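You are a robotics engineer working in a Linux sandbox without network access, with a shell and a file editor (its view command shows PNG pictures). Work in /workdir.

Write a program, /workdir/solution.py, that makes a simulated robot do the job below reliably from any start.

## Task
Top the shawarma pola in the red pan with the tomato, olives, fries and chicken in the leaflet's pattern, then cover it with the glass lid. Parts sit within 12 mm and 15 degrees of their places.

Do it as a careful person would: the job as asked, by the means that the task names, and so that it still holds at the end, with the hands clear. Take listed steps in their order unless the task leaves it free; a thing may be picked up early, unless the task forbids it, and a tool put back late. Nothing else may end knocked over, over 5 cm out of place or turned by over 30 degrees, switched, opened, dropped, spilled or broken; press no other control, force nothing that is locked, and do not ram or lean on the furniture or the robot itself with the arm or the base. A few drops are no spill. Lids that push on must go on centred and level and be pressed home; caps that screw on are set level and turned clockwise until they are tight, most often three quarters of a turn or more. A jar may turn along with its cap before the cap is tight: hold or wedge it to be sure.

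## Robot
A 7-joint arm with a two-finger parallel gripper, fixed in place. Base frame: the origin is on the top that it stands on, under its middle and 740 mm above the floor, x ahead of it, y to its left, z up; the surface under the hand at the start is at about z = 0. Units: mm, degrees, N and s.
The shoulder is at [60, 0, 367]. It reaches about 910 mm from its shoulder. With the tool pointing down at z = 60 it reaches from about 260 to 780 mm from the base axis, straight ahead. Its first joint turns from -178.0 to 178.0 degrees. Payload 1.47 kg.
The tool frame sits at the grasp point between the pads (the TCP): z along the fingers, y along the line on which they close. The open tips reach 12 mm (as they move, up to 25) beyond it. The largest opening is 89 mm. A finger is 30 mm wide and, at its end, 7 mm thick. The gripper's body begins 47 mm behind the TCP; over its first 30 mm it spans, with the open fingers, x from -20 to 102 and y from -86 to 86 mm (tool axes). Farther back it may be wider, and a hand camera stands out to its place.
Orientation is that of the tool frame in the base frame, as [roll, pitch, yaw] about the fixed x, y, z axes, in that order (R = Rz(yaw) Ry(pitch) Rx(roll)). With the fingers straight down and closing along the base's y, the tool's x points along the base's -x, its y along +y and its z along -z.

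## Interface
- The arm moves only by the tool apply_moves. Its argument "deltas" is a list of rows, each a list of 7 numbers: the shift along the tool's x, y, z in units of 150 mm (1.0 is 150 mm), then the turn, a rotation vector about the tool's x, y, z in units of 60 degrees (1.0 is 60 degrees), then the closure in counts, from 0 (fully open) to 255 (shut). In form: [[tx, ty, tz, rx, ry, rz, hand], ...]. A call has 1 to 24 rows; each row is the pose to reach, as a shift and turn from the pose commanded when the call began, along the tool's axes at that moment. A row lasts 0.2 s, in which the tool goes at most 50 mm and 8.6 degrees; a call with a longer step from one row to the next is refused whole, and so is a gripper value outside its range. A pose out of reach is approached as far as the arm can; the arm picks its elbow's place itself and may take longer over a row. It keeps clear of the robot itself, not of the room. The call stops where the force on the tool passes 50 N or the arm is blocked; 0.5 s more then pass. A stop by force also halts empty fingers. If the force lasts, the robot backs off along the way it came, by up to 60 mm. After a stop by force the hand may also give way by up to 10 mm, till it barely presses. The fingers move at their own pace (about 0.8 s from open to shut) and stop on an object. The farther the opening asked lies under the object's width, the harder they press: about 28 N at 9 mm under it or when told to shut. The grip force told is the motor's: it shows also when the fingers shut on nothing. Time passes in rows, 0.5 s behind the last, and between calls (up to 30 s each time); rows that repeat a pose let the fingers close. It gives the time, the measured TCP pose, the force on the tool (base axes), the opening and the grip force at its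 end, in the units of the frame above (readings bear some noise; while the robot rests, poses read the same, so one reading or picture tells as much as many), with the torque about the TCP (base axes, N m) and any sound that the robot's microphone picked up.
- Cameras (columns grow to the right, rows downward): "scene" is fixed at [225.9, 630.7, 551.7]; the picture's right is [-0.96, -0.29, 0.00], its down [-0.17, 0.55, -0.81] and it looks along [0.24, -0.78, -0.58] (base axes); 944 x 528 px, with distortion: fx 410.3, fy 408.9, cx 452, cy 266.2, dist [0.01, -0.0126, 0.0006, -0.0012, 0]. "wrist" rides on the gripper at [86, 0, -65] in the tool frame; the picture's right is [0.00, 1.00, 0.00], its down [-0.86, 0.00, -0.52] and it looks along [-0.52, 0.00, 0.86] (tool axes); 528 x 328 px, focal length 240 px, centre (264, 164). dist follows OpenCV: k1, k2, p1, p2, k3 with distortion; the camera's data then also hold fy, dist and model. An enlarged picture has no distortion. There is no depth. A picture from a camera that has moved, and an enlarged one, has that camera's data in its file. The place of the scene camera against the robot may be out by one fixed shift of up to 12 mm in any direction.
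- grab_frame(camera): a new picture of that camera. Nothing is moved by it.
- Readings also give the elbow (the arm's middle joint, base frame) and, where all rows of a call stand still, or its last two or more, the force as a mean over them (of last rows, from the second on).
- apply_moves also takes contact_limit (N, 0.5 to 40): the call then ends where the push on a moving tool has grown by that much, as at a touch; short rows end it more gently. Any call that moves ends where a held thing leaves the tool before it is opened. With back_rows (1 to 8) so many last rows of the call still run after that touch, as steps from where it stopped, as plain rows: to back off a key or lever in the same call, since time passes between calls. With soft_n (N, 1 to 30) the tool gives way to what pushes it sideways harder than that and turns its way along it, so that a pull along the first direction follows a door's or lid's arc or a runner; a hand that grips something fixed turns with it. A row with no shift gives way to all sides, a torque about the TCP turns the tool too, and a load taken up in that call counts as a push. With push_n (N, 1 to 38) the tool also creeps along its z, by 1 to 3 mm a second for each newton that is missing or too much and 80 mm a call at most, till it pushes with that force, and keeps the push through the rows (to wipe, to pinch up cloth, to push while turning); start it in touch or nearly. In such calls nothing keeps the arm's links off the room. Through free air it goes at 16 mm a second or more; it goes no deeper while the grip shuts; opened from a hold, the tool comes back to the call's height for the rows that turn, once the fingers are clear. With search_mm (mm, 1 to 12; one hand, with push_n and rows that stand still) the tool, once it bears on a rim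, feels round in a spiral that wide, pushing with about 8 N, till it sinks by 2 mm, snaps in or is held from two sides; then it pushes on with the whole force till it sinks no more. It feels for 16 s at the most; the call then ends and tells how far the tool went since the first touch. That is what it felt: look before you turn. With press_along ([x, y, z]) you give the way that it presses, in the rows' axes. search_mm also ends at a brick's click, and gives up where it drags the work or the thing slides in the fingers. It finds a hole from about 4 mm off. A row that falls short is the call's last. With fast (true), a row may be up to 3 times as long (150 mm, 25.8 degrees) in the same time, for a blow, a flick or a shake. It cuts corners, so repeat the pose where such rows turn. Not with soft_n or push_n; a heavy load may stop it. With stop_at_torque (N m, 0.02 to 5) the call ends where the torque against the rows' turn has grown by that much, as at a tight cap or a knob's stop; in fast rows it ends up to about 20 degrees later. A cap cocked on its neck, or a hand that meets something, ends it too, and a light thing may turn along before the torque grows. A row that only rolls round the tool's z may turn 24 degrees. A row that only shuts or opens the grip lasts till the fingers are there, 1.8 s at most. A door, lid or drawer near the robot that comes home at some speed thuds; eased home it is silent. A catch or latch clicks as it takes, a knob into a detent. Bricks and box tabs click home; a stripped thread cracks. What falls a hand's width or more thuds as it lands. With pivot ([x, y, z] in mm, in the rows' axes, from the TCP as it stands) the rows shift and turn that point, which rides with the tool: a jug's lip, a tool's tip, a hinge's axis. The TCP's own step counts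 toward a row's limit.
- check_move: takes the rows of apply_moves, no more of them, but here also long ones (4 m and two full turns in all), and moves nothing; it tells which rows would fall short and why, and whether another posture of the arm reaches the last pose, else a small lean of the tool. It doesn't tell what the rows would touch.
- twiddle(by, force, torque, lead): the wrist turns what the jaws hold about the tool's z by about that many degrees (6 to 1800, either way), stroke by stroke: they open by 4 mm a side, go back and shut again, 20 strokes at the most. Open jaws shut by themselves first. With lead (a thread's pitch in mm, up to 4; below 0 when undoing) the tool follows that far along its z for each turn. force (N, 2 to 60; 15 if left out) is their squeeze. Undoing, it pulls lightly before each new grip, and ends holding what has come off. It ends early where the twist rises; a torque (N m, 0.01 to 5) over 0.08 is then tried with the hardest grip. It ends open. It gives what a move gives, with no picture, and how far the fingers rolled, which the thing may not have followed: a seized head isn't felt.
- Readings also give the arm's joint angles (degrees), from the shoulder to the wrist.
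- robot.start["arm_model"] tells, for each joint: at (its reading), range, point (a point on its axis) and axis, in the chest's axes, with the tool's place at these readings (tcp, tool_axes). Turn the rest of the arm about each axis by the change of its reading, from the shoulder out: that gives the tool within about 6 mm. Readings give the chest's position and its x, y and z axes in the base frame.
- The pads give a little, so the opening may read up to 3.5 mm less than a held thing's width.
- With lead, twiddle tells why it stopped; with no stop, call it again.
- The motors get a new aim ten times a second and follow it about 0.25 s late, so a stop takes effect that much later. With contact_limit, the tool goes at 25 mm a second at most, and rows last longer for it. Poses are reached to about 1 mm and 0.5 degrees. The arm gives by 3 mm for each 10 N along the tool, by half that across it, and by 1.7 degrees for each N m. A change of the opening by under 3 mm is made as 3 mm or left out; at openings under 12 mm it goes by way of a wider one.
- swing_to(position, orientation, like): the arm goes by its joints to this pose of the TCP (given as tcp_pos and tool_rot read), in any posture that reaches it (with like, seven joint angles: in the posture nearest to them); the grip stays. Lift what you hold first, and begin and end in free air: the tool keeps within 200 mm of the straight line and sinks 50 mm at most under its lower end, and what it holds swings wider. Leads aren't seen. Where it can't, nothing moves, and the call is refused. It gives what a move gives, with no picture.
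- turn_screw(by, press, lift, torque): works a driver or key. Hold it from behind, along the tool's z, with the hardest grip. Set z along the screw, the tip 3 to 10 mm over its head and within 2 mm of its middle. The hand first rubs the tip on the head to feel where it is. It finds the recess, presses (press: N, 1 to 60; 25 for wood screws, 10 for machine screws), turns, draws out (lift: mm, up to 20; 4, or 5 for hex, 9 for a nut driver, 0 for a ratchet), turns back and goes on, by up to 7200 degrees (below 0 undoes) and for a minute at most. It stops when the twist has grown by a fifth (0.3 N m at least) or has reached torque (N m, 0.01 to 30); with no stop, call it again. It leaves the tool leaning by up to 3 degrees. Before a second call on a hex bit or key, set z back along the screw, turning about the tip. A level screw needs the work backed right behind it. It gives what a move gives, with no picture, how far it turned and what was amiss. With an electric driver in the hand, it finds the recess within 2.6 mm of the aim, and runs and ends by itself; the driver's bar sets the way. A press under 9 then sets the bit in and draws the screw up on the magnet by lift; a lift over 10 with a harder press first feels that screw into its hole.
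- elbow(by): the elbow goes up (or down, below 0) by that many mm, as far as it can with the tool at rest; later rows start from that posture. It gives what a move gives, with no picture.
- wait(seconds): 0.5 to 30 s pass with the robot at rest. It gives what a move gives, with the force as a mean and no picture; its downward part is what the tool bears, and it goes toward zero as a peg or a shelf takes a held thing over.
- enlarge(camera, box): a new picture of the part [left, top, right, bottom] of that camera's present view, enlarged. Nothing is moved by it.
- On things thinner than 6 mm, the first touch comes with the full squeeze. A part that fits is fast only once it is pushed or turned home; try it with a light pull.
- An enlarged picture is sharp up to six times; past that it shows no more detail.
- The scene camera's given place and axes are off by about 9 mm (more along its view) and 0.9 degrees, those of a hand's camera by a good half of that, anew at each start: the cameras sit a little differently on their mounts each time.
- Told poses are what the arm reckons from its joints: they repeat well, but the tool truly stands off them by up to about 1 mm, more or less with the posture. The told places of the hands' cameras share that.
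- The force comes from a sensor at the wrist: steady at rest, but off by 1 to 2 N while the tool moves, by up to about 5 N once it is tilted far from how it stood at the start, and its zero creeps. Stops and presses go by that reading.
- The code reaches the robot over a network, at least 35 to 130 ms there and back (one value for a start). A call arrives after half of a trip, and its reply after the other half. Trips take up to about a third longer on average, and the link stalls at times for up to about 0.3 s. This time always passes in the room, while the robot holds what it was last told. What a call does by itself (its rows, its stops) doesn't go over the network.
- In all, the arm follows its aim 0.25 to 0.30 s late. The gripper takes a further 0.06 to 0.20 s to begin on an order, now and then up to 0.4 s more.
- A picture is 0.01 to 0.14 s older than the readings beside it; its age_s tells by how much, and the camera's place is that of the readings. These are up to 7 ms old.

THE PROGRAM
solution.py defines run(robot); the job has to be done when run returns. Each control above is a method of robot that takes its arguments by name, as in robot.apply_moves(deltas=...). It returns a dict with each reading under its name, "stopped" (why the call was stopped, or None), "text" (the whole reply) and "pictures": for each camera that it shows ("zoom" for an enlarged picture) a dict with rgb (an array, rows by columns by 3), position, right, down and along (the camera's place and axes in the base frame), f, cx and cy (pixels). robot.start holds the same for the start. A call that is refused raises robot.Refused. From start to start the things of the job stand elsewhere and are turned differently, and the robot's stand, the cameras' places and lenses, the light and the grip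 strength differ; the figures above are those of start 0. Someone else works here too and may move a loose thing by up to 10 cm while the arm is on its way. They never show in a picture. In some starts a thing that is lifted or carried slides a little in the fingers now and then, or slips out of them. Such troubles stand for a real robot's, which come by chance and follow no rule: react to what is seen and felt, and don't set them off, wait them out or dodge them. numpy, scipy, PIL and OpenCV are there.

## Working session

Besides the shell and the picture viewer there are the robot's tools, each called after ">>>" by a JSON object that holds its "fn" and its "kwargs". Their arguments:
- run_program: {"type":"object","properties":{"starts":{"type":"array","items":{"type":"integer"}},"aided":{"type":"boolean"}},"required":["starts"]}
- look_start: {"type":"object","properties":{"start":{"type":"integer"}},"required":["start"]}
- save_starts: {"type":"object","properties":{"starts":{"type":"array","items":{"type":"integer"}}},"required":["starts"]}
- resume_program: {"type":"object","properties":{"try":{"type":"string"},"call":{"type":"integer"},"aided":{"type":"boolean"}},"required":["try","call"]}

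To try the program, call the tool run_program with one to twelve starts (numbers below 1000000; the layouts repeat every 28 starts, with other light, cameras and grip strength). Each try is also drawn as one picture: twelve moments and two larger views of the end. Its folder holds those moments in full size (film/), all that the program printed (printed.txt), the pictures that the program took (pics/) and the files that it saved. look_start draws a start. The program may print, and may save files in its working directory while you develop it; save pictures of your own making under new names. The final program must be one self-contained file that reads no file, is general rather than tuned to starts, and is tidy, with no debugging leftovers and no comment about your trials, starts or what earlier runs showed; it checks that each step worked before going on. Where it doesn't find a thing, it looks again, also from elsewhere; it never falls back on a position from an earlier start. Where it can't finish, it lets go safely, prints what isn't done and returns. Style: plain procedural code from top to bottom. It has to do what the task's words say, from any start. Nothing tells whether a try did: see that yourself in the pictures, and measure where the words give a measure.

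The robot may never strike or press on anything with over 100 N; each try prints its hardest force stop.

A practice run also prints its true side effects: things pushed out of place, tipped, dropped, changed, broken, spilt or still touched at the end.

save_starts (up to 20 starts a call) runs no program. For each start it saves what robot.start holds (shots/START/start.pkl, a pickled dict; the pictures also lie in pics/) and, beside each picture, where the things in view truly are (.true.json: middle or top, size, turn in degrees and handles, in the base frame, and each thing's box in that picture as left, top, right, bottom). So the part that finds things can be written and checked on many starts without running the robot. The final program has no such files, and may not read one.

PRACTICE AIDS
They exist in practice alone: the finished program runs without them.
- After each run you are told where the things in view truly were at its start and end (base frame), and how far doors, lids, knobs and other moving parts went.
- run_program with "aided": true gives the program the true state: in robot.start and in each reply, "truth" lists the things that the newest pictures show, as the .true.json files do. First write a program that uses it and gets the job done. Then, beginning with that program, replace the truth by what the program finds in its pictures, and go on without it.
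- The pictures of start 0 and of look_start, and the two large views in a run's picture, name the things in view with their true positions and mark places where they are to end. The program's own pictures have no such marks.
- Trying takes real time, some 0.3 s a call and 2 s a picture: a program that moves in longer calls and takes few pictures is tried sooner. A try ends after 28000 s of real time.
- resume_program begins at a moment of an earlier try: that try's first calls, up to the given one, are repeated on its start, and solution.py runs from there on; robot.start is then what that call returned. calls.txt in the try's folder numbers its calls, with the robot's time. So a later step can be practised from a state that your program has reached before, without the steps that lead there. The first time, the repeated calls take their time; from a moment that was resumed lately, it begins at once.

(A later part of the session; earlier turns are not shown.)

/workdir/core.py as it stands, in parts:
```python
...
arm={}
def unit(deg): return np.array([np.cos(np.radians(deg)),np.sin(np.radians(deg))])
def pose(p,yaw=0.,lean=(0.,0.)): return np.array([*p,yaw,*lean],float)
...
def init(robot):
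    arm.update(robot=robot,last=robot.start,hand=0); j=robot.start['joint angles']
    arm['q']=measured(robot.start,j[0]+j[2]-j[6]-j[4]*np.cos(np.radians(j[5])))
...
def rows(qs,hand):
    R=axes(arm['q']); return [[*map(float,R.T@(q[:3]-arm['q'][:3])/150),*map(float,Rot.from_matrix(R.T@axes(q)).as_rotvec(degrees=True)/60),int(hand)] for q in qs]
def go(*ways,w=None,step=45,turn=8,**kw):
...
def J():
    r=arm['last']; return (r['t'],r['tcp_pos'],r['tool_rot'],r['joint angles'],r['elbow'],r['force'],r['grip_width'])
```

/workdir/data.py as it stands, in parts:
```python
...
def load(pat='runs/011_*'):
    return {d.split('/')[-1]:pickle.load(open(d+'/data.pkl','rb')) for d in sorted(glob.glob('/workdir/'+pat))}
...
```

```bash
cd /workdir && cat src/e_pieces.py core.py data.py tmp/t1.py tmp/t3.py tmp/t5.py
```

```text
# ---------------------------------------------------------------- finding the toppings

def body(piece):
    return piece['middle'] + shape(piece['kind']) @ piece['axes'].T


def on_table(point):
    """Whether a place is on the part of the table that lies before the robot."""
    mat = world['mat']
    return point[0] > 110 and (point[1] < mat['middle'][1] or outside(mat, point) < TABLE_BORDER)


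def resting(view, point, rise):
    """The place on a line of sight that is this high above the pola, the mat or the table."""
    for level in (POLA_Z, MAT_Z, 0):
        place = at_height(view, point, level + rise)
        if ground(place) >= level:
            break
    return place


def best_posture(kind, postures, sightings, near):
    """The piece whose outline best explains the evidence in one or two plans, resting or held up by an edge."""
    best = None
    for axes in postures:
        points = shape(kind) @ axes.T
        rise = points[:, 2].max()
        fits = [match(plan, evidence, points, near if len(sightings) > 1 else resting(plan['view'], near, rise))
                for plan, evidence in sightings]
        gathered = sum(fit[0] for fit in fits)
        if best is None or gathered > best[0]:
            best = gathered, axes, rise, fits
    gathered, axes, rise, fits = best
    views, spots = [plan['view'] for plan, _ in sightings], [fit[2] for fit in fits]
    middle = resting(views[0], spots[0], rise)
    if len(views) > 1:
        levels = np.arange(rise - 1, rise + POLA_Z + 15, 0.25)[:, None]
        first, second = (at_height(view, spot, levels) for view, spot in zip(views, spots))
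        middle = ((first + second) / 2)[length(first - second).argmin()]
    return {'kind': kind, 'middle': middle, 'axes': axes, 'votes': gathered, 'share': min(fit[1] for fit in fits)}


def lying(kind, step):
    """The ways in which a topping lies flat, this many degrees apart."""
    return rotation('z', np.arange(0, 180, step) if kind in ('fry', 'chicken') else [0])


def pieces_in(plan, kind):
    """The toppings of a kind that a plan shows."""
    step, found = plan['step'], []
    postures = lying(kind, 6 if kind == 'fry' else 15)
    if kind == 'olive':
        postures = np.vstack([postures, rotation('xz', [90], np.arange(0, 180, 30))])
    mask = ndimage.binary_opening(coloured(plan, kind), disc(5, step))
    labels, usual = ndimage.label(mask)[0], SIZES[kind][0] * SIZES[kind][1]
    for label, box in enumerate(ndimage.find_objects(labels), 1):
        patch = labels == label
        count = patch.sum() * step ** 2 / usual
        around = (cv2.dilate(patch.astype(np.uint8), disc(20, step)) > 0) & ~patch & plan['seen']
        if not 0.25 < count < 5 or np.mean(plan['saturation'][around] > 0.18) < 0.55:
            continue
        window = tuple(slice(max(span.start - int(25 / step), 0), span.stop + int(25 / step)) for span in box)
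        part = {**plan, 'points': plan['points'][window]}
        evidence = votes(plan, patch)[window]
        for _ in range(int(count / 1.3) + 1):
            piece = best_posture(kind, postures, [(part, evidence)], plan['points'][patch].mean(0))
            if piece['share'] < 0.25:
                break
            found += [piece] if on_table(piece['middle']) else []
            outline = (at_height(plan['view'], body(piece), PLAN_Z) - part['points'][0, 0])[:, :2] / step
            evidence[cv2.dilate(fill(evidence.shape, outline).astype(np.uint8), disc(6, step)) > 0] = -0.5
    return found


import numpy as np, pickle, time
from scipy.spatial.transform import Rotation as Rot
FLIP=np.diag([1.,-1,-1])
arm={}
def unit(deg): return np.array([np.cos(np.radians(deg)),np.sin(np.radians(deg))])
def pose(p,yaw=0.,lean=(0.,0.)): return np.array([*p,yaw,*lean],float)
def axes(q):
    return (Rot.from_rotvec([q[5],-q[4],0],degrees=True)*Rot.from_euler('z',q[3],degrees=True)).as_matrix()@FLIP
def measured(r,near):
    R=Rot.from_euler('xyz',r['tool_rot'],degrees=True).as_matrix(); z=R[:,2]; s=np.hypot(z[0],z[1])
    lean=z[:2]/max(s,1e-9)*np.degrees(np.arctan2(s,-z[2]))
    x=Rot.from_rotvec([-lean[1],lean[0],0],degrees=True).apply(R[:,0]); yaw=np.degrees(np.arctan2(x[1],x[0]))
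    return pose(r['tcp_pos'],near+(yaw-near+180)%360-180,lean)
def init(robot):
    arm.update(robot=robot,last=robot.start,hand=0); j=robot.start['joint angles']
    arm['q']=measured(robot.start,j[0]+j[2]-j[6]-j[4]*np.cos(np.radians(j[5])))
def line(a,b,step=45,turn=8):
    n=int(np.ceil(max(np.linalg.norm(b[:3]-a[:3])/step,np.linalg.norm(b[3:]-a[3:])/turn,1)))
    return [a+(b-a)*k/n for k in range(1,n+1)]
def rows(qs,hand):
    R=axes(arm['q']); return [[*map(float,R.T@(q[:3]-arm['q'][:3])/150),*map(float,Rot.from_matrix(R.T@axes(q)).as_rotvec(degrees=True)/60),int(hand)] for q in qs]
def go(*ways,w=None,step=45,turn=8,**kw):
    if w is not None: arm['hand']=round(255*(1-w/89))
    qs=[];a=arm['q']
    for b in ways: qs+=line(a,b,step,turn); a=b
    n=int(170/turn) if turn>8 else 21
    for i in range(0,len(qs),n):
        r=arm['last']=arm['robot'].apply_moves(deltas=rows(qs[i:i+n],arm['hand']),**kw); arm['q']=qs[i:i+n][-1]
        m=measured(r,arm['q'][3])
        if r['stopped'] or np.abs(m-arm['q']).max()>4:
            print('STOP',r['stopped'],arm['q'].round(1),m.round(1),r['text'].split('\n')[-4:-2]); arm['q']=m; return False
    return True
def J():
    r=arm['last']; return (r['t'],r['tcp_pos'],r['tool_rot'],r['joint angles'],r['elbow'],r['force'],r['grip_width'])
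import pickle,glob,numpy as np
from PIL import Image,ImageDraw
def load(pat='runs/011_*'):
    return {d.split('/')[-1]:pickle.load(open(d+'/data.pkl','rb')) for d in sorted(glob.glob('/workdir/'+pat))}
def sheet(ims,cols,sc=1.0,out='/workdir/tmp/a.png'):
    w,h=int(ims[0][1].shape[1]*sc),int(ims[0][1].shape[0]*sc)
    W=Image.new('RGB',(w*cols,h*((len(ims)+cols-1)//cols)))
    for k,(n,a) in enumerate(ims):
        im=Image.fromarray(a).convert('RGB').resize((w,h),Image.LANCZOS); ImageDraw.Draw(im).text((3,3),n,fill=(255,255,0),font_size=13)
        W.paste(im,(k%cols*w,k//cols*h))
    W.save(out)
import sys; sys.path.insert(0,'/workdir')
from data import *
import pickle,glob,time
exec(''.join(open(f).read() for f in sorted(glob.glob('/workdir/src/[acde]_*.py'))))
FIX=pickle.load(open('/workdir/tmp/fix.pkl','rb'))
def hand(r):
    R=Rotation.from_euler('xyz',r['tool_rot'],degrees=True).as_matrix(); z=R[:,2]; s=np.hypot(z[0],z[1])
    lean=z[:2]/max(s,1e-9)*np.degrees(np.arctan2(s,-z[2]))
    x=Rotation.from_rotvec([-lean[1],lean[0],0],degrees=True).apply(R[:,0])
    return pose(r['tcp_pos'],bearing(x),lean),r['grip_width']
COL=dict(mat=(0,120,0),pola=(0,200,255),paper=(200,200,200),fry=(255,255,0),chicken=(255,120,0),olive=(80,80,255),tomato=(255,0,0))
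def paint(plan):
    a=(plan['rgb']*.35).astype(np.uint8); a[~plan['seen']]=0
    for k,c in COL.items(): a[coloured(plan,k)]=c
    return a
if __name__=='__main__':
    X=load('runs/01[01]_*'); ims=[]
    for n in ('011_start0','011_start4','011_start21','011_start23','010_start20','011_start2'):
        x=X[n]; world['camera error']=FIX[n]; balance_white(x['D'][0]['pic'])
        d=x['D'][0]; v=as_view(d['pic'],hand(d['read'])); t=time.time(); p=flatten(v,(400,-130),320,1.25)
        ims+=[(n,(p['rgb']*(.5+.5*p['seen'][...,None])).astype(np.uint8)[::-1]),(n,paint(p)[::-1])]; print(time.time()-t)
    sheet(ims,4,.85)
from t1 import *
np.set_printoptions(precision=1,suppress=True,linewidth=200)
def setup(x,verbose=True):
    world.clear(); world.update({'camera error':np.zeros(6),'white':np.zeros(3,'f4'),'lid':None,'leaflet':None,'pieces':[]}); balance_white(x['D'][0]['pic'])
    V=lambda tags:[as_view(d['pic'],hand(d['read'])) for d in x['D'] if d['tag'] in tags]
    t=time.time()
    S=V(('S1','S2','S3')); world['mat']=find_mat(S)
    sp=[spot_pan(v,world['mat']['middle'],350) for v in S]; near=max(sp,key=lambda a:a[0])[1]
    f=fit_camera(V(('S2','C')),near); world['camera error']=f[:6]; world['pan']=f[6:]
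    S=V(('S1','S2','S3')); C=V(('C',)); world['mat']=find_mat(S+C); world['handles']=find_handles(C+S[1:2]); world['leaflet']=find_leaflet(S)
    L=[find_lid(v,np.array([800,-50,10.]),250,2) for v in S]; world['lid']=[l for l in L if l is not None][-1]
    T=x['start']
    if verbose:
        print('lid',[None if l is None else l[:2]-T[1]['centre'][:2] for l in L],end='')
    return S,C
if __name__=='__main__':
    for n,x in load('runs/01[01]_*').items(): print(n,end=' '); setup(x)
from t3 import *
KN=dict(f='fry',c='chicken',o='olive')
tot={}
for n,x in load('runs/01[01]_*').items():
    print(n,end=' '); setup(x)
    T=[t for t in x['start'] if t['name'][0] in KN]
    for d in x['D']:
        if d['tag'].endswith('Z'): continue
        v=as_view(d['pic'],hand(d['read'])); t0=time.time()
        plan=flatten(v,v['origin'][:2]+v['axes'][:2,2]*100,330,1.25,bare(v)); F=[p for k in SIZES for p in pieces_in(plan,k) if p['middle'][0]>110]
        tot.setdefault(n,[]).extend((d['tag'],p) for p in F)
    cl=[]
    for tag,p in tot[n]:
        for c in cl:
            if c[0][1]['kind']==p['kind'] and length(c[0][1]['middle'][:2]-p['middle'][:2])<12: c.append((tag,p)); break
        else: cl.append([(tag,p)])
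    out=[];err=[]
    for c in cl:
        k=c[0][1]['kind']; m=np.median([p['middle'] for _,p in c],0); t=[t for t in T if KN[t['name'][0]]==k and length(m[:2]-t['centre'][:2])<12]
        if t: err+=[length(p['middle'][:2]-t[0]['centre'][:2]) for _,p in c]; T.remove(t[0])
        elif not(len(c)>2 and m[0]<275 and 0<m[1]+150<280 or k=='tomato' and len(c)>1): out.append(f"{k[:3]}{m[:2].round().astype(int).tolist()}x{len(c)}/{max(p['share'] for _,p in c):.2f}"+(c[0][0] if len(c)<3 else ''))
    print('   err',np.percentile(err,[50,90,100]),'missed',[(t['name'],t['centre']) for t in T],' '.join(out))
```

```bash
cd /workdir && cat solution.py && cat tmp/sh1.py tmp/chv.py && nproc && free -g | head -2 && cat shots/0/pics/000_scene.true.json | head -c 2500
```

```text
import numpy as np, pickle, time
from scipy.spatial.transform import Rotation as Rot
FLIP=np.diag([1.,-1,-1])
arm={}
def unit(deg): return np.array([np.cos(np.radians(deg)),np.sin(np.radians(deg))])
def pose(p,yaw=0.,lean=(0.,0.)): return np.array([*p,yaw,*lean],float)
def axes(q):
    return (Rot.from_rotvec([q[5],-q[4],0],degrees=True)*Rot.from_euler('z',q[3],degrees=True)).as_matrix()@FLIP
def measured(r,near):
    R=Rot.from_euler('xyz',r['tool_rot'],degrees=True).as_matrix(); z=R[:,2]; s=np.hypot(z[0],z[1])
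    lean=z[:2]/max(s,1e-9)*np.degrees(np.arctan2(s,-z[2]))
    x=Rot.from_rotvec([-lean[1],lean[0],0],degrees=True).apply(R[:,0]); yaw=np.degrees(np.arctan2(x[1],x[0]))
    return pose(r['tcp_pos'],near+(yaw-near+180)%360-180,lean)
def init(robot):
    arm.update(robot=robot,last=robot.start,hand=0); j=robot.start['joint angles']
    arm['q']=measured(robot.start,j[0]+j[2]-j[6]-j[4]*np.cos(np.radians(j[5])))
def line(a,b,step=45,turn=8):
    n=int(np.ceil(max(np.linalg.norm(b[:3]-a[:3])/step,np.linalg.norm(b[3:]-a[3:])/turn,1)))
    return [a+(b-a)*k/n for k in range(1,n+1)]
def rows(qs,hand):
    R=axes(arm['q']); return [[*map(float,R.T@(q[:3]-arm['q'][:3])/150),*map(float,Rot.from_matrix(R.T@axes(q)).as_rotvec(degrees=True)/60),int(hand)] for q in qs]
def go(*ways,w=None,step=45,turn=8,**kw):
    if w is not None: arm['hand']=round(255*(1-w/89))
    qs=[];a=arm['q']
    for b in ways: qs+=line(a,b,step,turn); a=b
    n=int(170/turn) if turn>8 else 21
    for i in range(0,len(qs),n):
        r=arm['last']=arm['robot'].apply_moves(deltas=rows(qs[i:i+n],arm['hand']),**kw); arm['q']=qs[i:i+n][-1]
        m=measured(r,arm['q'][3])
        if r['stopped'] or np.abs(m-arm['q']).max()>4:
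            print('STOP',r['stopped'],arm['q'].round(1),m.round(1),r['text'].split('\n')[-4:-2]); arm['q']=m; return False
    return True
def J():
    r=arm['last']; return (r['t'],r['tcp_pos'],r['tool_rot'],r['joint angles'],r['elbow'],r['force'],r['grip_width'])
def zoom(robot,camera,pic,P,half,D,tag):
    d=np.array(P)-pic['position']; z=d@pic['along']; u=np.array([d@pic['right'],d@pic['down']])/z*pic['f']+[pic['cx'],pic['cy']]
    H,W=pic['rgb'].shape[:2]; h=max(half*pic['f']/z,27); w=h*W/H
    if not(25<u[0]<W-25 and 22<u[1]<190): return
    l=int(np.clip(u[0]-w,0,W-2*w)); t=int(np.clip(u[1]-h,0,H-2*h))
    r=robot.enlarge(camera=camera,box=[l,t,int(l+2*w),int(t+2*h)]); D.append(dict(tag=tag,pic=r['pictures']['zoom'],P=P,read=arm['last']))
def run(robot):
    init(robot); D=[]; T=robot.start['truth']; T=T['things'] if isinstance(T,dict) else T
    pan=np.array(T[0]['centre']); lid=np.array(T[1]['centre'])
    def shot(tag):
        r=robot.grab_frame(camera='wrist'); D.append(dict(tag=tag,pic=r['pictures']['wrist'],truth=r.get('truth'),read=arm['last'])); return D[-1]['pic']
    F=dict(fast=True,step=70,turn=16); q=arm['q']
    go(pose([q[0],q[1],max(q[2],340)],q[3]),pose([450,-60,360],q[3]/2),pose([340,-90,300],0,[0,0]),w=89,**F); shot('S1'); print(J())
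    go(pose([600,-60,340],0,[25,0]),**F); shot('S2')
    go(pose([740,-30,280],0,[38,0]),**F); shot('S3')
    for yaw,h,lean,off in((80,240,5,70),(0,230,10,50),(-80,300,5,100)):
        q=pose([0,0,0],yaw,unit(yaw)*lean); c=np.r_[pan[:2]+unit(yaw)*off,h+30]; q[:3]=c-axes(q)@[86,0,-65]; go(q,**F); shot('C')
    C=[np.array(t['centre']) for t in T if t['name'][0]=='c']
    for x,y,z,yaw,lean in((330,0,130,-90,0),(330,-100,110,-90,-10),(330,-60,120,-45,0),(400,-80,110,-40,-15),(300,0,130,0,0),(400,20,110,0,-20),(280,-30,150,0,10),(400,130,110,45,-15),(320,60,120,60,0),(300,160,110,90,-10),(300,-20,130,90,5),(320,110,130,135,0),(420,0,130,160,0),(400,100,130,100,0)):
        go(pose([x,y,z],yaw,unit(yaw)*lean),**F); p=shot('orbit'); print(J()[1:5])
        for c in C: zoom(robot,'wrist',p,c,32,D,'Z')
    r=robot.check_move(deltas=rows([pose([400,100,130],0),pose([150,0,37],0),pose([400,100,130],0)],0)); print(r)
    r=robot.check_move(deltas=rows([pose([400,100,130],0)],0)); print(r)
    pickle.dump(dict(D=D,start=T),open('data.pkl','wb'))
from t3 import *
V=[]; ims=[]
for n,x in load('runs/015_*').items():
    setup(x,False); C=[t for t in x['start'] if t['name'][0]=='c']
    for d in x['D']:
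        if d['tag']!='Z': continue
        k=[i for i,t in enumerate(C) if np.allclose(t['centre'],d['P'])][0]; t=C[k]; c=np.array(t['centre'])
        v=as_view(d['pic'],hand(d['read'])); p=flatten(v,at_height(v,c,20),45,.25); m=ndimage.binary_opening(coloured(p,'chicken'),disc(3,.25))
        l=ndimage.label(m)[0]; m=(l==l[180,180])&m
        if m.sum()*.0625<400: continue
        e=v['origin']-c; off=np.degrees(np.arctan2(np.hypot(e[0],e[1]),e[2]))
        V.append(dict(n=n,k=k,t=t,origin=v['origin'],pts=p['points'][m&~ndimage.binary_erosion(m)],off=off))
        b=p['rgb'].astype(np.uint8); b[m&~ndimage.binary_erosion(m,iterations=2)]=(0,255,255)
        b=cv2.warpAffine(b[::-1],cv2.getRotationMatrix2D((180,180),-t['yaw'],1),(360,360))[80:280,80:280]
        ims.append((k,off,f"{n[9:]} #{k} {off:.0f}",b))
pickle.dump(V,open('shV.pkl','wb')); print(len(V))
ims.sort(key=lambda a:a[:2]); sheet([a[2:] for a in ims],12,.7)
import sys; sys.path.insert(0,'/workdir'); sys.path.insert(0,'/workdir/tmp')
from cal import *
import pickle
X=load('runs/011_*'); FIX=pickle.load(open('tmp/fix.pkl','rb'))
ims=[]
for n,x in X.items():
    for d in x['D']:
        if d['tag'] not in('chZ','oddZ','odd2Z'): continue
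        v=cam(d['pic'],FIX[n])
        for t in x['start']:
            if t['name'][0]!='c': continue
            u=project(v,t['centre'])
            if not(60<u[0]<468 and 60<u[1]<268): continue
            g=np.arange(-24,24,.24); a,b=np.meshgrid(g,-g)
            P=np.array(t['centre'])+Rot.from_euler('z',t['yaw'],degrees=True).apply(np.c_[a.ravel(),b.ravel(),0*a.ravel()+2])
            im=cv2.remap(d['pic']['rgb'],project(v,P).reshape(200,200,2).astype('f4'),None,cv2.INTER_LINEAR)
            e=Rot.from_euler('z',-t['yaw'],degrees=True).apply(v['o']-t['centre'])
            ims.append((f"{n[9:]} {d['tag']} t{t['tilt']} az{np.degrees(np.arctan2(e[1],e[0])):.0f} {np.degrees(np.arctan2(np.hypot(e[0],e[1]),e[2])):.0f}",im))
sheet(ims,8); print(len(ims))
2
               total        used        free      shared  buff/cache   available
Mem:               3           0           3           0           0           3
{"time_s": 0.0, "things": [{"name": "red nonstick pan", "centre": [553.0, -45.0, 38.0], "size": [249.0, 316.0, 55.0], "yaw": -180.0, "tilt": 0, "foot_top_z": [10.0, 65.0], "box": [345, 220, 462, 305]}, {"name": "glass lid", "centre": [843.0, -108.0, 40.0], "size": [249.0, 249.0, 60.0], "yaw": 91.0, "tilt": 0, "foot_top_z": [10.0, 70.0], "box": [254, 212, 358, 265]}, {"name": "french fry", "centre": [290.0, -327.0, 6.0], "size": [64.0, 12.0, 12.0], "yaw": 123.0, "tilt": 0, "foot_top_z": [0.0, 12.0], "box": [532, 223, 546, 239]}, {"name": "chicken piece", "centre": [383.0, 1.0, 18.0], "size": [34.0, 23.0, 16.0], "yaw": -154.0, "tilt": 0, "foot_top_z": [10.0, 26.0], "box": [465, 289, 481, 302]}, {"name": "olive ring", "centre": [413.0, 70.0, 15.0], "size": [19.0, 19.0, 10.0], "yaw": 0.0, "tilt": 0, "foot_top_z": [10.0, 20.0], "box": [445, 310, 455, 320]}, {"name":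 "french fry", "centre": [223.0, -180.0, 16.0], "size": [64.0, 12.0, 12.0], "yaw": -175.0, "tilt": 0, "foot_top_z": [10.0, 22.0], "box": [546, 257, 576, 266]}, {"name": "chicken piece", "centre": [273.0, -43.0, 18.0], "size": [34.0, 23.0, 16.0], "yaw": 165.0, "tilt": 0, "foot_top_z": [10.0, 26.0], "box": [522, 286, 539, 299]}, {"name": "olive ring", "centre": [362.0, -50.0, 15.0], "size": [19.0, 19.0, 10.0], "yaw": -62.0, "tilt": 0, "foot_top_z": [10.0, 20.0], "box": [485, 279, 493, 288]}, {"name": "french fry", "centre": [328.0, -138.0, 16.0], "size": [64.0, 12.0, 12.0], "yaw": -179.0, "tilt": 0, "foot_top_z": [10.0, 22.0], "box": [498, 258, 526, 269]}, {"name": "chicken piece", "centre": [198.0, -43.0, 18.0], "size": [34.0, 23.0, 16.0], "yaw": 176.0, "tilt": 0, "foot_top_z": [10.0, 26.0], "box": [558, 293, 577, 306]}, {"name": "olive ring", "centre": [313.0, 70.0, 15.0], "size": [19.0, 19.0, 10.0], "yaw": 0.0, "tilt": 0, "foot_top_z": [10.0, 20.0], "box": [495, 321, 506, 330]}, {"name": "french fry", "centre": [237.0, -144.0, 16.0], "size": [64.0, 12.0, 12.0], "yaw": 177.0, "tilt": 0, "foot_top_z": [10.0, 22.0], "box": [538, 263, 568, 275]}, {"name": "chicken piece", "centre": [271.0, 157.0, 8.0], "size": [34.0, 23.0, 16.0], "yaw": -152.0, "tilt": 180, "foot_top_z": [0.0, 16.0], "box": [505, 359, 525, 375]}, {"name": "olive ring", "centre": [250.0, 71.0, 15.0], "size": [19.0, 19.0, 10.0], "yaw": 160.0, "tilt": 0, "foot_top_z": [10.0, 20.0], "box": [529, 327, 539, 338]}, {"name": "french fry", "centre": [328.0, -96.0, 16.0], "size": [64.0, 12.0, 12.0], "yaw": -176.0, "tilt": 0, "foot_top_z": [10.0, 
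```

View /workdir/start0/pics/000_scene.png

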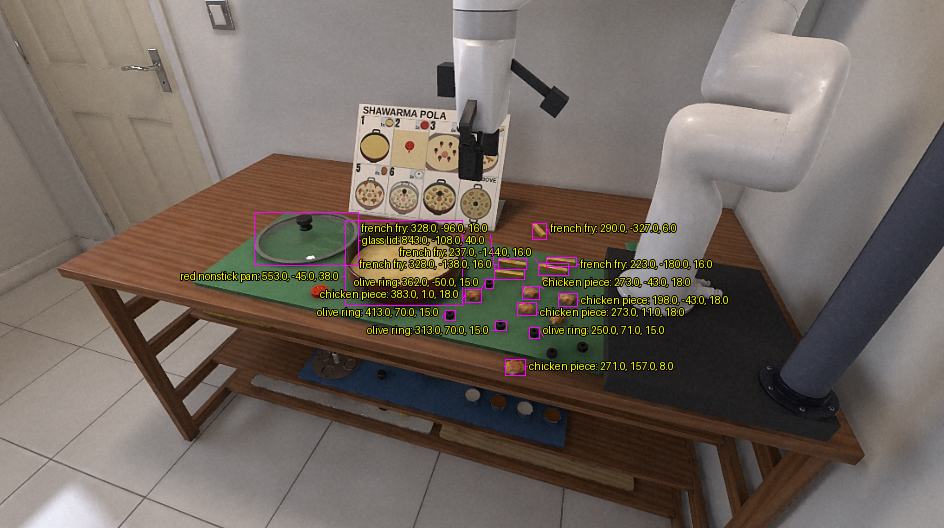

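View /workdir/tmp/leaf.png

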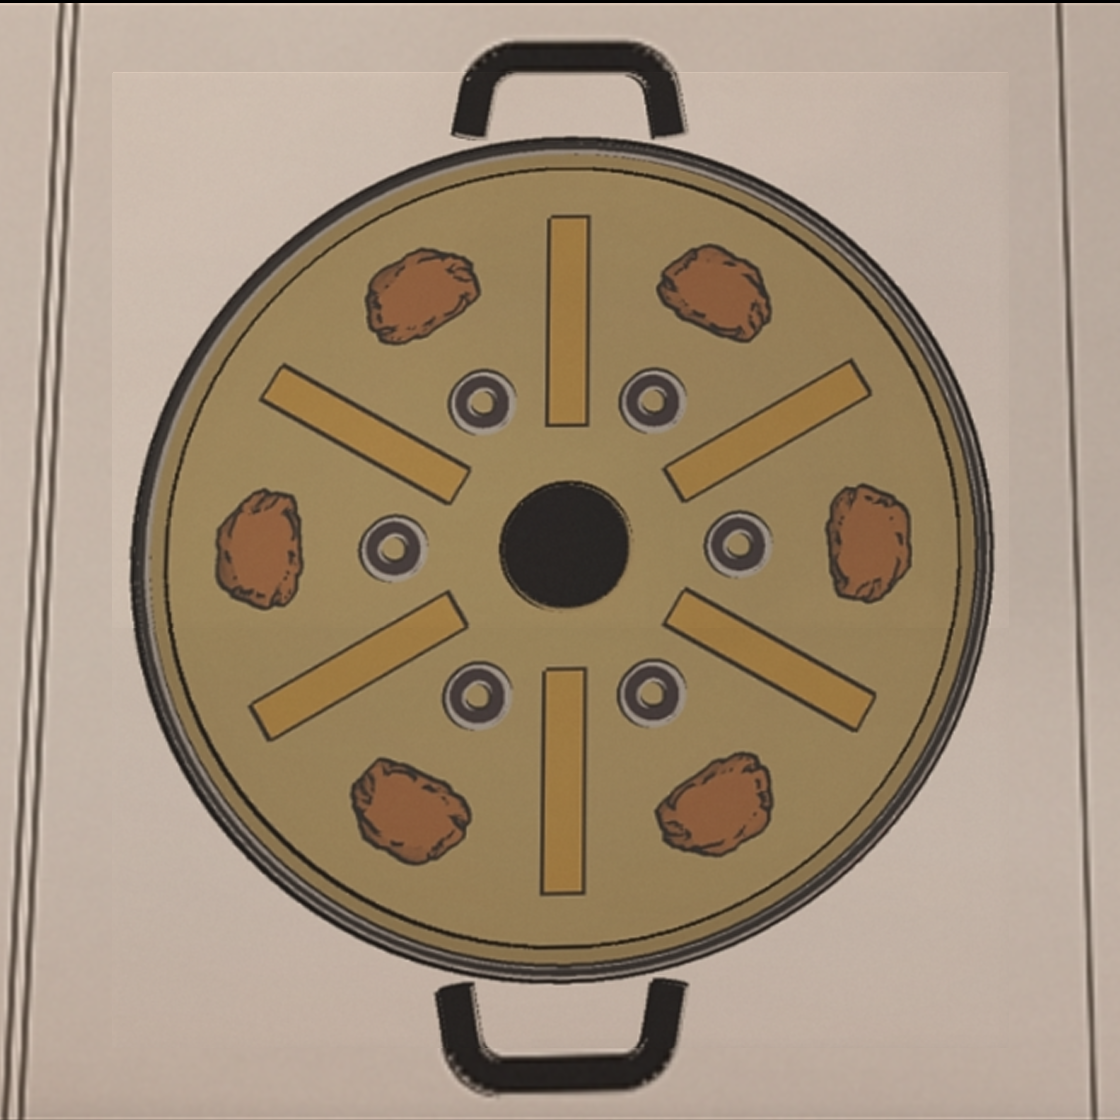

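```bash
cd /workdir && python3 - <<'E'
import json,glob
for s in range(28):
    T=json.load(open(f'shots/{s}/pics/000_scene.true.json'))['things']
    W=json.load(open(f'shots/{s}/pics/000_wrist.true.json'))['things']
    seen={}
    for t in T+W: seen[(t['name'],tuple(t['centre']))]=t
    L=list(seen.values())
    pan=[t for t in L if 'pan' in t['name']][0]; lid=[t for t in L if 'lid' in t['name']][0]
    odd=[f"{t['name'][:3]}{[int(c) for c in t['centre']]}t{t['tilt']}" for t in L if t['name'][0] in 'fco' and (5<t['tilt']<85 or 95<t['tilt']<175 or (t['name'][0]=='c' and t['tilt']>5) or (t['name'][0]=='o' and 5<t['tilt']<175) or t['foot_top_z'][0]<8)]
    xs=[t['centre'][0] for t in L if t['name'][0] in 'fco']
    print(s,pan['centre'][:2],pan['yaw'],lid['centre'][:2],'minx',min(xs),len(L),odd, set(t['name'] for t in L if t['name'][0] not in 'fco' and 'pan' not in t['name'] and 'lid' not in t['name']))
E
```

```text
0 [553.0, -45.0] -180.0 [843.0, -108.0] minx 198.0 16 ['fre[290, -327, 6]t0', 'chi[271, 157, 8]t180'] set()
1 [553.0, -45.0] -180.0 [843.0, -65.0] minx 214.0 16 [] set()
2 [553.0, -95.0] -180.0 [872.0, -45.0] minx 198.0 16 ['fre[221, -334, 6]t0', 'oli[281, 83, 10]t43', 'oli[401, 84, 10]t37'] set()
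3 [553.0, -45.0] -180.0 [891.0, -67.0] minx 198.0 16 ['fre[244, -281, 6]t0', 'oli[219, 133, 10]t41'] set()
4 [553.0, -45.0] -180.0 [898.0, -85.0] minx 198.0 16 ['fre[294, -362, 6]t0', 'oli[389, 139, 9]t90'] set()
5 [553.0, -45.0] -180.0 [843.0, -65.0] minx 198.0 16 ['fre[289, -306, 6]t0', 'oli[322, 134, 9]t90'] set()
6 [553.0, -45.0] -180.0 [886.0, -42.0] minx 211.0 16 ['fre[243, -270, 6]t0', 'chi[400, 160, 8]t180'] set()
7 [553.0, -45.0] -180.0 [851.0, -93.0] minx 198.0 16 ['fre[264, -284, 6]t0'] set()
8 [553.0, -45.0] -180.0 [843.0, -65.0] minx 220.0 16 ['fre[309, -277, 6]t0', 'oli[347, 139, 9]t90'] set()
9 [553.0, -45.0] -180.0 [904.0, -77.0] minx 192.0 16 ['fre[192, -294, 6]t0', 'oli[281, 139, 9]t90', 'chi[391, 138, 12]t30'] set()
10 [553.0, -45.0] -180.0 [873.0, 27.0] minx 220.0 16 [] set()
11 [553.0, -45.0] -180.0 [860.0, 21.0] minx 198.0 16 ['fre[323, -343, 6]t0'] set()
12 [553.0, -45.0] -180.0 [907.0, -60.0] minx 198.0 16 [] set()
13 [557.0, -41.0] 180.0 [876.0, -5.0] minx 202.0 16 ['chi[222, 137, 15]t31'] set()
14 [553.0, -45.0] -180.0 [895.0, 18.0] minx 198.0 16 ['fre[288, -367, 6]t0'] set()
15 [553.0, -45.0] -180.0 [843.0, -65.0] minx 198.0 16 ['fre[294, -286, 6]t0'] set()
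16 [556.0, -38.0] 180.0 [846.0, -60.0] minx 201.0 16 ['fre[219, -254, 6]t0'] set()
17 [560.0, -31.0] -180.0 [905.0, 26.0] minx 205.0 16 [] set()
18 [553.0, -45.0] -180.0 [872.0, 3.0] minx 222.0 16 ['fre[275, -240, 6]t90', 'chi[243, 159, 8]t180'] set()
19 [553.0, -45.0] -180.0 [897.0, -28.0] minx 223.0 16 ['fre[314, -377, 6]t0', 'chi[320, 136, 14]t24', 'oli[389, 135, 9]t35'] set()
20 [553.0, -45.0] -180.0 [909.0, -31.0] minx 193.0 16 ['fre[193, -299, 6]t0', 'oli[400, 133, 10]t40'] set()
21 [555.0, -54.0] 179.0 [909.0, -17.0] minx 200.0 16 ['fre[293, -235, 13]t12', 'chi[370, 128, 15]t34'] set()
22 [553.0, -45.0] -180.0 [894.0, -20.0] minx 198.0 16 ['oli[267, 138, 9]t90'] set()
23 [553.0, -45.0] -180.0 [843.0, -65.0] minx 201.0 16 ['fre[295, -290, 6]t0'] set()
24 [559.0, -44.0] -179.0 [906.0, 2.0] minx 204.0 16 ['fre[296, -219, 16]t19', 'chi[339, 134, 13]t37'] set()
25 [553.0, -45.0] -180.0 [874.0, 6.0] minx 198.0 16 ['oli[266, 134, 9]t38'] set()
26 [553.0, -45.0] -180.0 [874.0, -60.0] minx 223.0 16 ['fre[305, -218, 15]t17'] set()
27 [553.0, -45.0] -180.0 [866.0, -75.0] minx 198.0 16 ['fre[297, -240, 12]t10', 'oli[347, 134, 10]t37'] set()
```

```bash
cd /workdir && cat core.py > solution.py && cat >> solution.py <<'E'
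def run(robot):
    init(robot); print([(j['at'],j['range']) for j in robot.start['arm_model']['joints']] if 'joints' in robot.start['arm_model'] else robot.start['arm_model'])
    F=dict(fast=True,step=70,turn=16); q=arm['q']
    go(pose([q[0],q[1],max(q[2],340)],q[3]),pose([450,-60,360],q[3]/2),pose([420,0,130],0,[0,0]),w=40,**F); print(J())
    out=[]
    def chk(tag,qs):
        r=robot.check_move(deltas=rows(qs,100)); out.append((tag,[q.tolist() for q in qs],{k:v for k,v in r.items() if k!='pictures'}))
    for z in (37,70,108,150):
        for yaw in (0,90,-90,150):
            for lean in (-30,-20,-10,0,15):
                chk(('in',z,yaw,lean),[pose([420,0,130],yaw/2),pose([420,0,130],yaw)]+[pose([x,0,z],yaw,[lean,0]) for x in range(380,160,-10)])
    for z in (37,75,135):
        for lean in (0,10,20,30,40,50,60,70):
            chk(('out',z,0,lean),[pose([600,0,130],0)]+[pose([x,0,z],0,[lean,0]) for x in range(720,950,10)])
    for lean in (30,40,50,60):
        for yaw in (0,30,60):
            chk(('lid',130,yaw,lean),[pose([700,0,130],0,[lean,0])]+[pose([x,-45,130],yaw,unit(yaw)*lean) for x in range(680,460,-10)])
    for s in (1,-1):
        chk(('yaw',s),[pose([553,-45,100],s*y) for y in range(0,360,15)])
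    pickle.dump(out,open('out.pkl','wb'))
E
```

```text
(no output)
```

>>> {"fn": "run_program", "kwargs": {"starts": [0], "aided": true}}

```text
start 0: the program ran to its end; ended at 16 s after 120 calls; force stops 0; side effects: none; picture: runs/016_start0/film.png
truly, at the start (base frame, mm): red nonstick pan middle [553.0, -45.0, 38.0], turned -180.0 degrees; glass lid middle [843.0, -108.0, 40.0], turned 91.0 degrees; french fry middle [290.0, -327.0, 6.0], turned 123.0 degrees; chicken piece middle [383.0, 1.0, 18.0], turned -154.0 degrees; olive ring middle [413.0, 70.0, 15.0], turned 0.0 degrees; french fry middle [223.0, -180.0, 16.0], turned -175.0 degrees; chicken piece middle [273.0, -43.0, 18.0], turned 165.0 degrees; olive ring middle [362.0, -50.0, 15.0], turned -62.0 degrees; french fry middle [328.0, -138.0, 16.0], turned -179.0 degrees; chicken piece middle [198.0, -43.0, 18.0], turned 176.0 degrees; olive ring middle [313.0, 70.0, 15.0], turned 0.0 degrees; french fry middle [237.0, -144.0, 16.0], turned 177.0 degrees; chicken piece middle [271.0, 157.0, 8.0], turned -152.0 degrees; olive ring middle [250.0, 71.0, 15.0], turned 160.0 degrees; french fry middle [328.0, -96.0, 16.0], turned -176.0 degrees; chicken piece middle [273.0, 11.0, 18.0], turned -178.0 degrees
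truly, at the end (base frame, mm): red nonstick pan middle [553.0, -45.0, 38.0], turned -180.0 degrees; glass lid middle [843.0, -108.0, 40.0], turned 91.0 degrees; french fry middle [290.0, -327.0, 6.0], turned 123.0 degrees; chicken piece middle [383.0, 1.0, 18.0], turned -154.0 degrees; olive ring middle [413.0, 70.0, 15.0], turned 0.0 degrees; french fry middle [223.0, -180.0, 16.0], turned -175.0 degrees; chicken piece middle [273.0, -43.0, 18.0], turned 165.0 degrees; olive ring middle [362.0, -50.0, 15.0], turned -62.0 degrees; french fry middle [328.0, -138.0, 16.0], turned -179.0 degrees; chicken piece middle [198.0, -43.0, 18.0], turned 176.0 degrees; olive ring middle [313.0, 70.0, 15.0], turned 0.0 degrees; french fry middle [237.0, -144.0, 16.0], turned 177.0 degrees; chicken piece middle [271.0, 157.0, 8.0], turned -152.0 degrees; olive ring middle [250.0, 71.0, 15.0], turned 160.0 degrees; french fry middle [328.0, -96.0, 16.0], turned -176.0 degrees; chicken piece middle [273.0, 11.0, 18.0], turned -178.0 degrees
{'at': [70.27, -44.39, -41.85, 141.33, -28.62, 76.53, -135.1], 'range': [[-175.0, 175.0], [-116.0, 118.0], [-175.0, 175.0], [-3.0, 181.0], [-175.0, 175.0], [-95.0, 178.0], [-175.0, 175.0]], 'point': [[60.0, 0.0, 0.0], [60.0, 0.0, 0.0], [-9.2, -192.9, 209.4], [33.2, -178.4, 236.8], [306.7, 41.5, 223.3], [306.7, 41.5, 223.3], [360.5, 95.2, 126.3]], 'axis': [[0.0, 0.0, 1.0], [-0.9413, 0.3376, 0.0], [-0.2361, -0.6585, 0.7146], [-0.5402, 0.7003, 0.4667], [0.6891, 0.6864, -0.2324], [-0.7056, 0.7086, 0.0009], [-0.0003, 0.001, -1.0]], 'slides': [False, False, False, False, False, False, False], 'tcp': [360.4, 95.3, -23.4], 'tool_axes': [[-1.0, 0.0003, 0.0003], [0.0003, 1.0, 0.001], [-0.0003, 0.001, -1.0]]}
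(4.1, [419.9, -0.7, 130.3], [-180.0, 0.1, 0.1], [42.7, 4.9, -41.5, 151.6, 7.7, 25.0, -5.8], [131.1, 18.0, 656.0], [0.3, -0.7, 0.4], 40.2)
```

```bash
cd /workdir && python3 - <<'E'
import pickle
O=pickle.load(open('runs/016_start0/out.pkl','rb'))
print({k:v for k,v in O[3][2].items() if k!='text'}); print(O[3][2]['text'])
print(O[-1][2]['text']); print(O[-2][2]['text'])
E
```

```text
{'stopped': None, 'would fall short': "row 22, 23, 24 (row 22: the arm would meet the robot's body; short by 10.0 mm and 0.0 degrees; no clear posture reaches the last pose from here; it does with the tool turned by [-21.0, 21.0, 0.0] degrees about the base axes)", 'truth': [{'name': 'red nonstick pan', 'centre': [553.0, -45.0, 38.0], 'size': [249.0, 316.0, 55.0], 'yaw': -180.0, 'tilt': 0, 'foot_top_z': [10.0, 65.0]}, {'name': 'glass lid', 'centre': [843.0, -108.0, 40.0], 'size': [249.0, 249.0, 60.0], 'yaw': 91.0, 'tilt': 0, 'foot_top_z': [10.0, 70.0]}, {'name': 'french fry', 'centre': [290.0, -327.0, 6.0], 'size': [64.0, 12.0, 12.0], 'yaw': 123.0, 'tilt': 0, 'foot_top_z': [0.0, 12.0]}, {'name': 'chicken piece', 'centre': [383.0, 1.0, 18.0], 'size': [34.0, 23.0, 16.0], 'yaw': -154.0, 'tilt': 0, 'foot_top_z': [10.0, 26.0]}, {'name': 'olive ring', 'centre': [413.0, 70.0, 15.0], 'size': [19.0, 19.0, 10.0], 'yaw': 0.0, 'tilt': 0, 'foot_top_z': [10.0, 20.0]}, {'name': 'french fry', 'centre': [223.0, -180.0, 16.0], 'size': [64.0, 12.0, 12.0], 'yaw': -175.0, 'tilt': 0, 'foot_top_z': [10.0, 22.0]}, {'name': 'chicken piece', 'centre': [273.0, -43.0, 18.0], 'size': [34.0, 23.0, 16.0], 'yaw': 165.0, 'tilt': 0, 'foot_top_z': [10.0, 26.0]}, {'name': 'olive ring', 'centre': [362.0, -50.0, 15.0], 'size': [19.0, 19.0, 10.0], 'yaw': -62.0, 'tilt': 0, 'foot_top_z': [10.0, 20.0]}, {'name': 'french fry', 'centre':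 [328.0, -138.0, 16.0], 'size': [64.0, 12.0, 12.0], 'yaw': -179.0, 'tilt': 0, 'foot_top_z': [10.0, 22.0]}, {'name': 'chicken piece', 'centre': [198.0, -43.0, 18.0], 'size': [34.0, 23.0, 16.0], 'yaw': 176.0, 'tilt': 0, 'foot_top_z': [10.0, 26.0]}, {'name': 'olive ring', 'centre': [313.0, 70.0, 15.0], 'size': [19.0, 19.0, 10.0], 'yaw': 0.0, 'tilt': 0, 'foot_top_z': [10.0, 20.0]}, {'name': 'french fry', 'centre': [237.0, -144.0, 16.0], 'size': [64.0, 12.0, 12.0], 'yaw': 177.0, 'tilt': 0, 'foot_top_z': [10.0, 22.0]}, {'name': 'chicken piece', 'centre': [271.0, 157.0, 8.0], 'size': [34.0, 23.0, 16.0], 'yaw': -152.0, 'tilt': 180, 'foot_top_z': [0.0, 16.0]}, {'name': 'olive ring', 'centre': [250.0, 71.0, 15.0], 'size': [19.0, 19.0, 10.0], 'yaw': 160.0, 'tilt': 0, 'foot_top_z': [10.0, 20.0]}, {'name': 'french fry', 'centre': [328.0, -96.0, 16.0], 'size': [64.0, 12.0, 12.0], 'yaw': -176.0, 'tilt': 0, 'foot_top_z': [10.0, 22.0]}, {'name': 'chicken piece', 'centre': [273.0, 11.0, 18.0], 'size': [34.0, 23.0, 16.0], 'yaw': -178.0, 'tilt': 0, 'foot_top_z': [10.0, 26.0]}]}
would fall short: row 22, 23, 24 (row 22: the arm would meet the robot's body; short by 10.0 mm and 0.0 degrees; no clear posture reaches the last pose from here; it does with the tool turned by [-21.0, 21.0, 0.0] degrees about the base axes)
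every row is in reach
every row is in reach
```

```bash
cd /workdir && python3 - <<'E'
import pickle,re
O=pickle.load(open('runs/016_start0/out.pkl','rb'))
cur=None
for tag,qs,r in O:
    s=r.get('would fall short')
    if s:
        n=int(re.search(r'row (\d+)',s).group(1)); why=re.search(r'\(row \d+: ([^;]*)',s).group(1); res=f"{qs[n-1][0]:.0f}{'' if n>2 else '!'}:{why[-14:]}"
    else: res='all'
    if tag[:-1]!=cur: print(); print(tag[:-1],end=' '); cur=tag[:-1]
    print(f"[{tag[-1]}] {res}",end='  ')
E
```

```text
('in', 37, 0) [-30] all  [-20] all  [-10] 180:e robot's body  [0] 190:e robot's body  [15] 220:e robot's body  
('in', 37, 90) [-30] 170:e robot's body  [-20] 180:e robot's body  [-10] 190:e robot's body  [0] 200:e robot's body  [15] 220:e robot's body  
('in', 37, -90) [-30] 170:e robot's body  [-20] 180:e robot's body  [-10] 200:e robot's body  [0] 200:e robot's body  [15] 220:e robot's body  
('in', 37, 150) [-30] 170:e robot's body  [-20] 190:e robot's body  [-10] 200:e robot's body  [0] 220:e robot's body  [15] 250:e robot's body  
('in', 70, 0) [-30] all  [-20] all  [-10] 170: the shoulder)  [0] 190:e robot's body  [15] 220:e robot's body  
('in', 70, 90) [-30] 170:e robot's body  [-20] 190:e robot's body  [-10] 200:e robot's body  [0] 210:e robot's body  [15] 260:e robot's body  
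('in', 70, -90) [-30] 170:e robot's body  [-20] 190:e robot's body  [-10] 200:e robot's body  [0] 210:e robot's body  [15] 220:e robot's body  
('in', 70, 150) [-30] all  [-20] 180:e robot's body  [-10] 200:e robot's body  [0] 220:e robot's body  [15] 260:e robot's body  
('in', 108, 0) [-30] all  [-20] all  [-10] 200:e robot's body  [0] 250:e robot's body  [15] 290:e robot's body  
('in', 108, 90) [-30] 170:e robot's body  [-20] 170:e robot's body  [-10] 210:e robot's body  [0] 250:e robot's body  [15] 290:e robot's body  
('in', 108, -90) [-30] 170:e robot's body  [-20] 170:e robot's body  [-10] 190:e robot's body  [0] 250:e robot's body  [15] 290:e robot's body  
('in', 108, 150) [-30] 170:e robot's body  [-20] 170:e robot's body  [-10] 210:e robot's body  [0] 250:e robot's body  [15] 290:m this posture  
('in', 150, 0) [-30] all  [-20] all  [-10] 170: the shoulder)  [0] 230: the shoulder)  [15] 290: the shoulder)  
('in', 150, 90) [-30] 170:e robot's body  [-20] 170:e robot's body  [-10] 190:e robot's body  [0] 230: the shoulder)  [15] 300:e robot's body  
('in', 150, -90) [-30] 170:e robot's body  [-20] 170:e robot's body  [-10] 190:e robot's body  [0] 230: the shoulder)  [15] 300:e robot's body  
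('in', 150, 150) [-30] 170:e robot's body  [-20] 170:e robot's body  [-10] 180: the shoulder)  [0] 230: the shoulder)  [15] 300:e robot's body  
('out', 37, 0) [0] 790:m is stretched  [10] 830:m is stretched  [20] 860:m is stretched  [30] 890:m is stretched  [40] 900:m is stretched  [50] 910:m is stretched  [60] 910:m is stretched  [70] 890:m is stretched  
('out', 75, 0) [0] 790:m is stretched  [10] 830:m is stretched  [20] 870:m is stretched  [30] 900:m is stretched  [40] 910:m is stretched  [50] 920:m is stretched  [60] 920:m is stretched  [70] 910:m is stretched  
('out', 135, 0) [0] 790:m is stretched  [10] 830:m is stretched  [20] 870:m is stretched  [30] 900:m is stretched  [40] 930:m is stretched  [50] 940:m is stretched  [60] 940:m is stretched  [70] 940:m is stretched  
('lid', 130, 0) [30] all  
('lid', 130, 30) [30] all  
('lid', 130, 60) [30] all  
('lid', 130, 0) [40] all  
('lid', 130, 30) [40] all  
('lid', 130, 60) [40] all  
('lid', 130, 0) [50] all  
('lid', 130, 30) [50] all  
('lid', 130, 60) [50] all  
('lid', 130, 0) [60] all  
('lid', 130, 30) [60] all  
('lid', 130, 60) [60] all  
('yaw',) [1] all  [-1] all  
```

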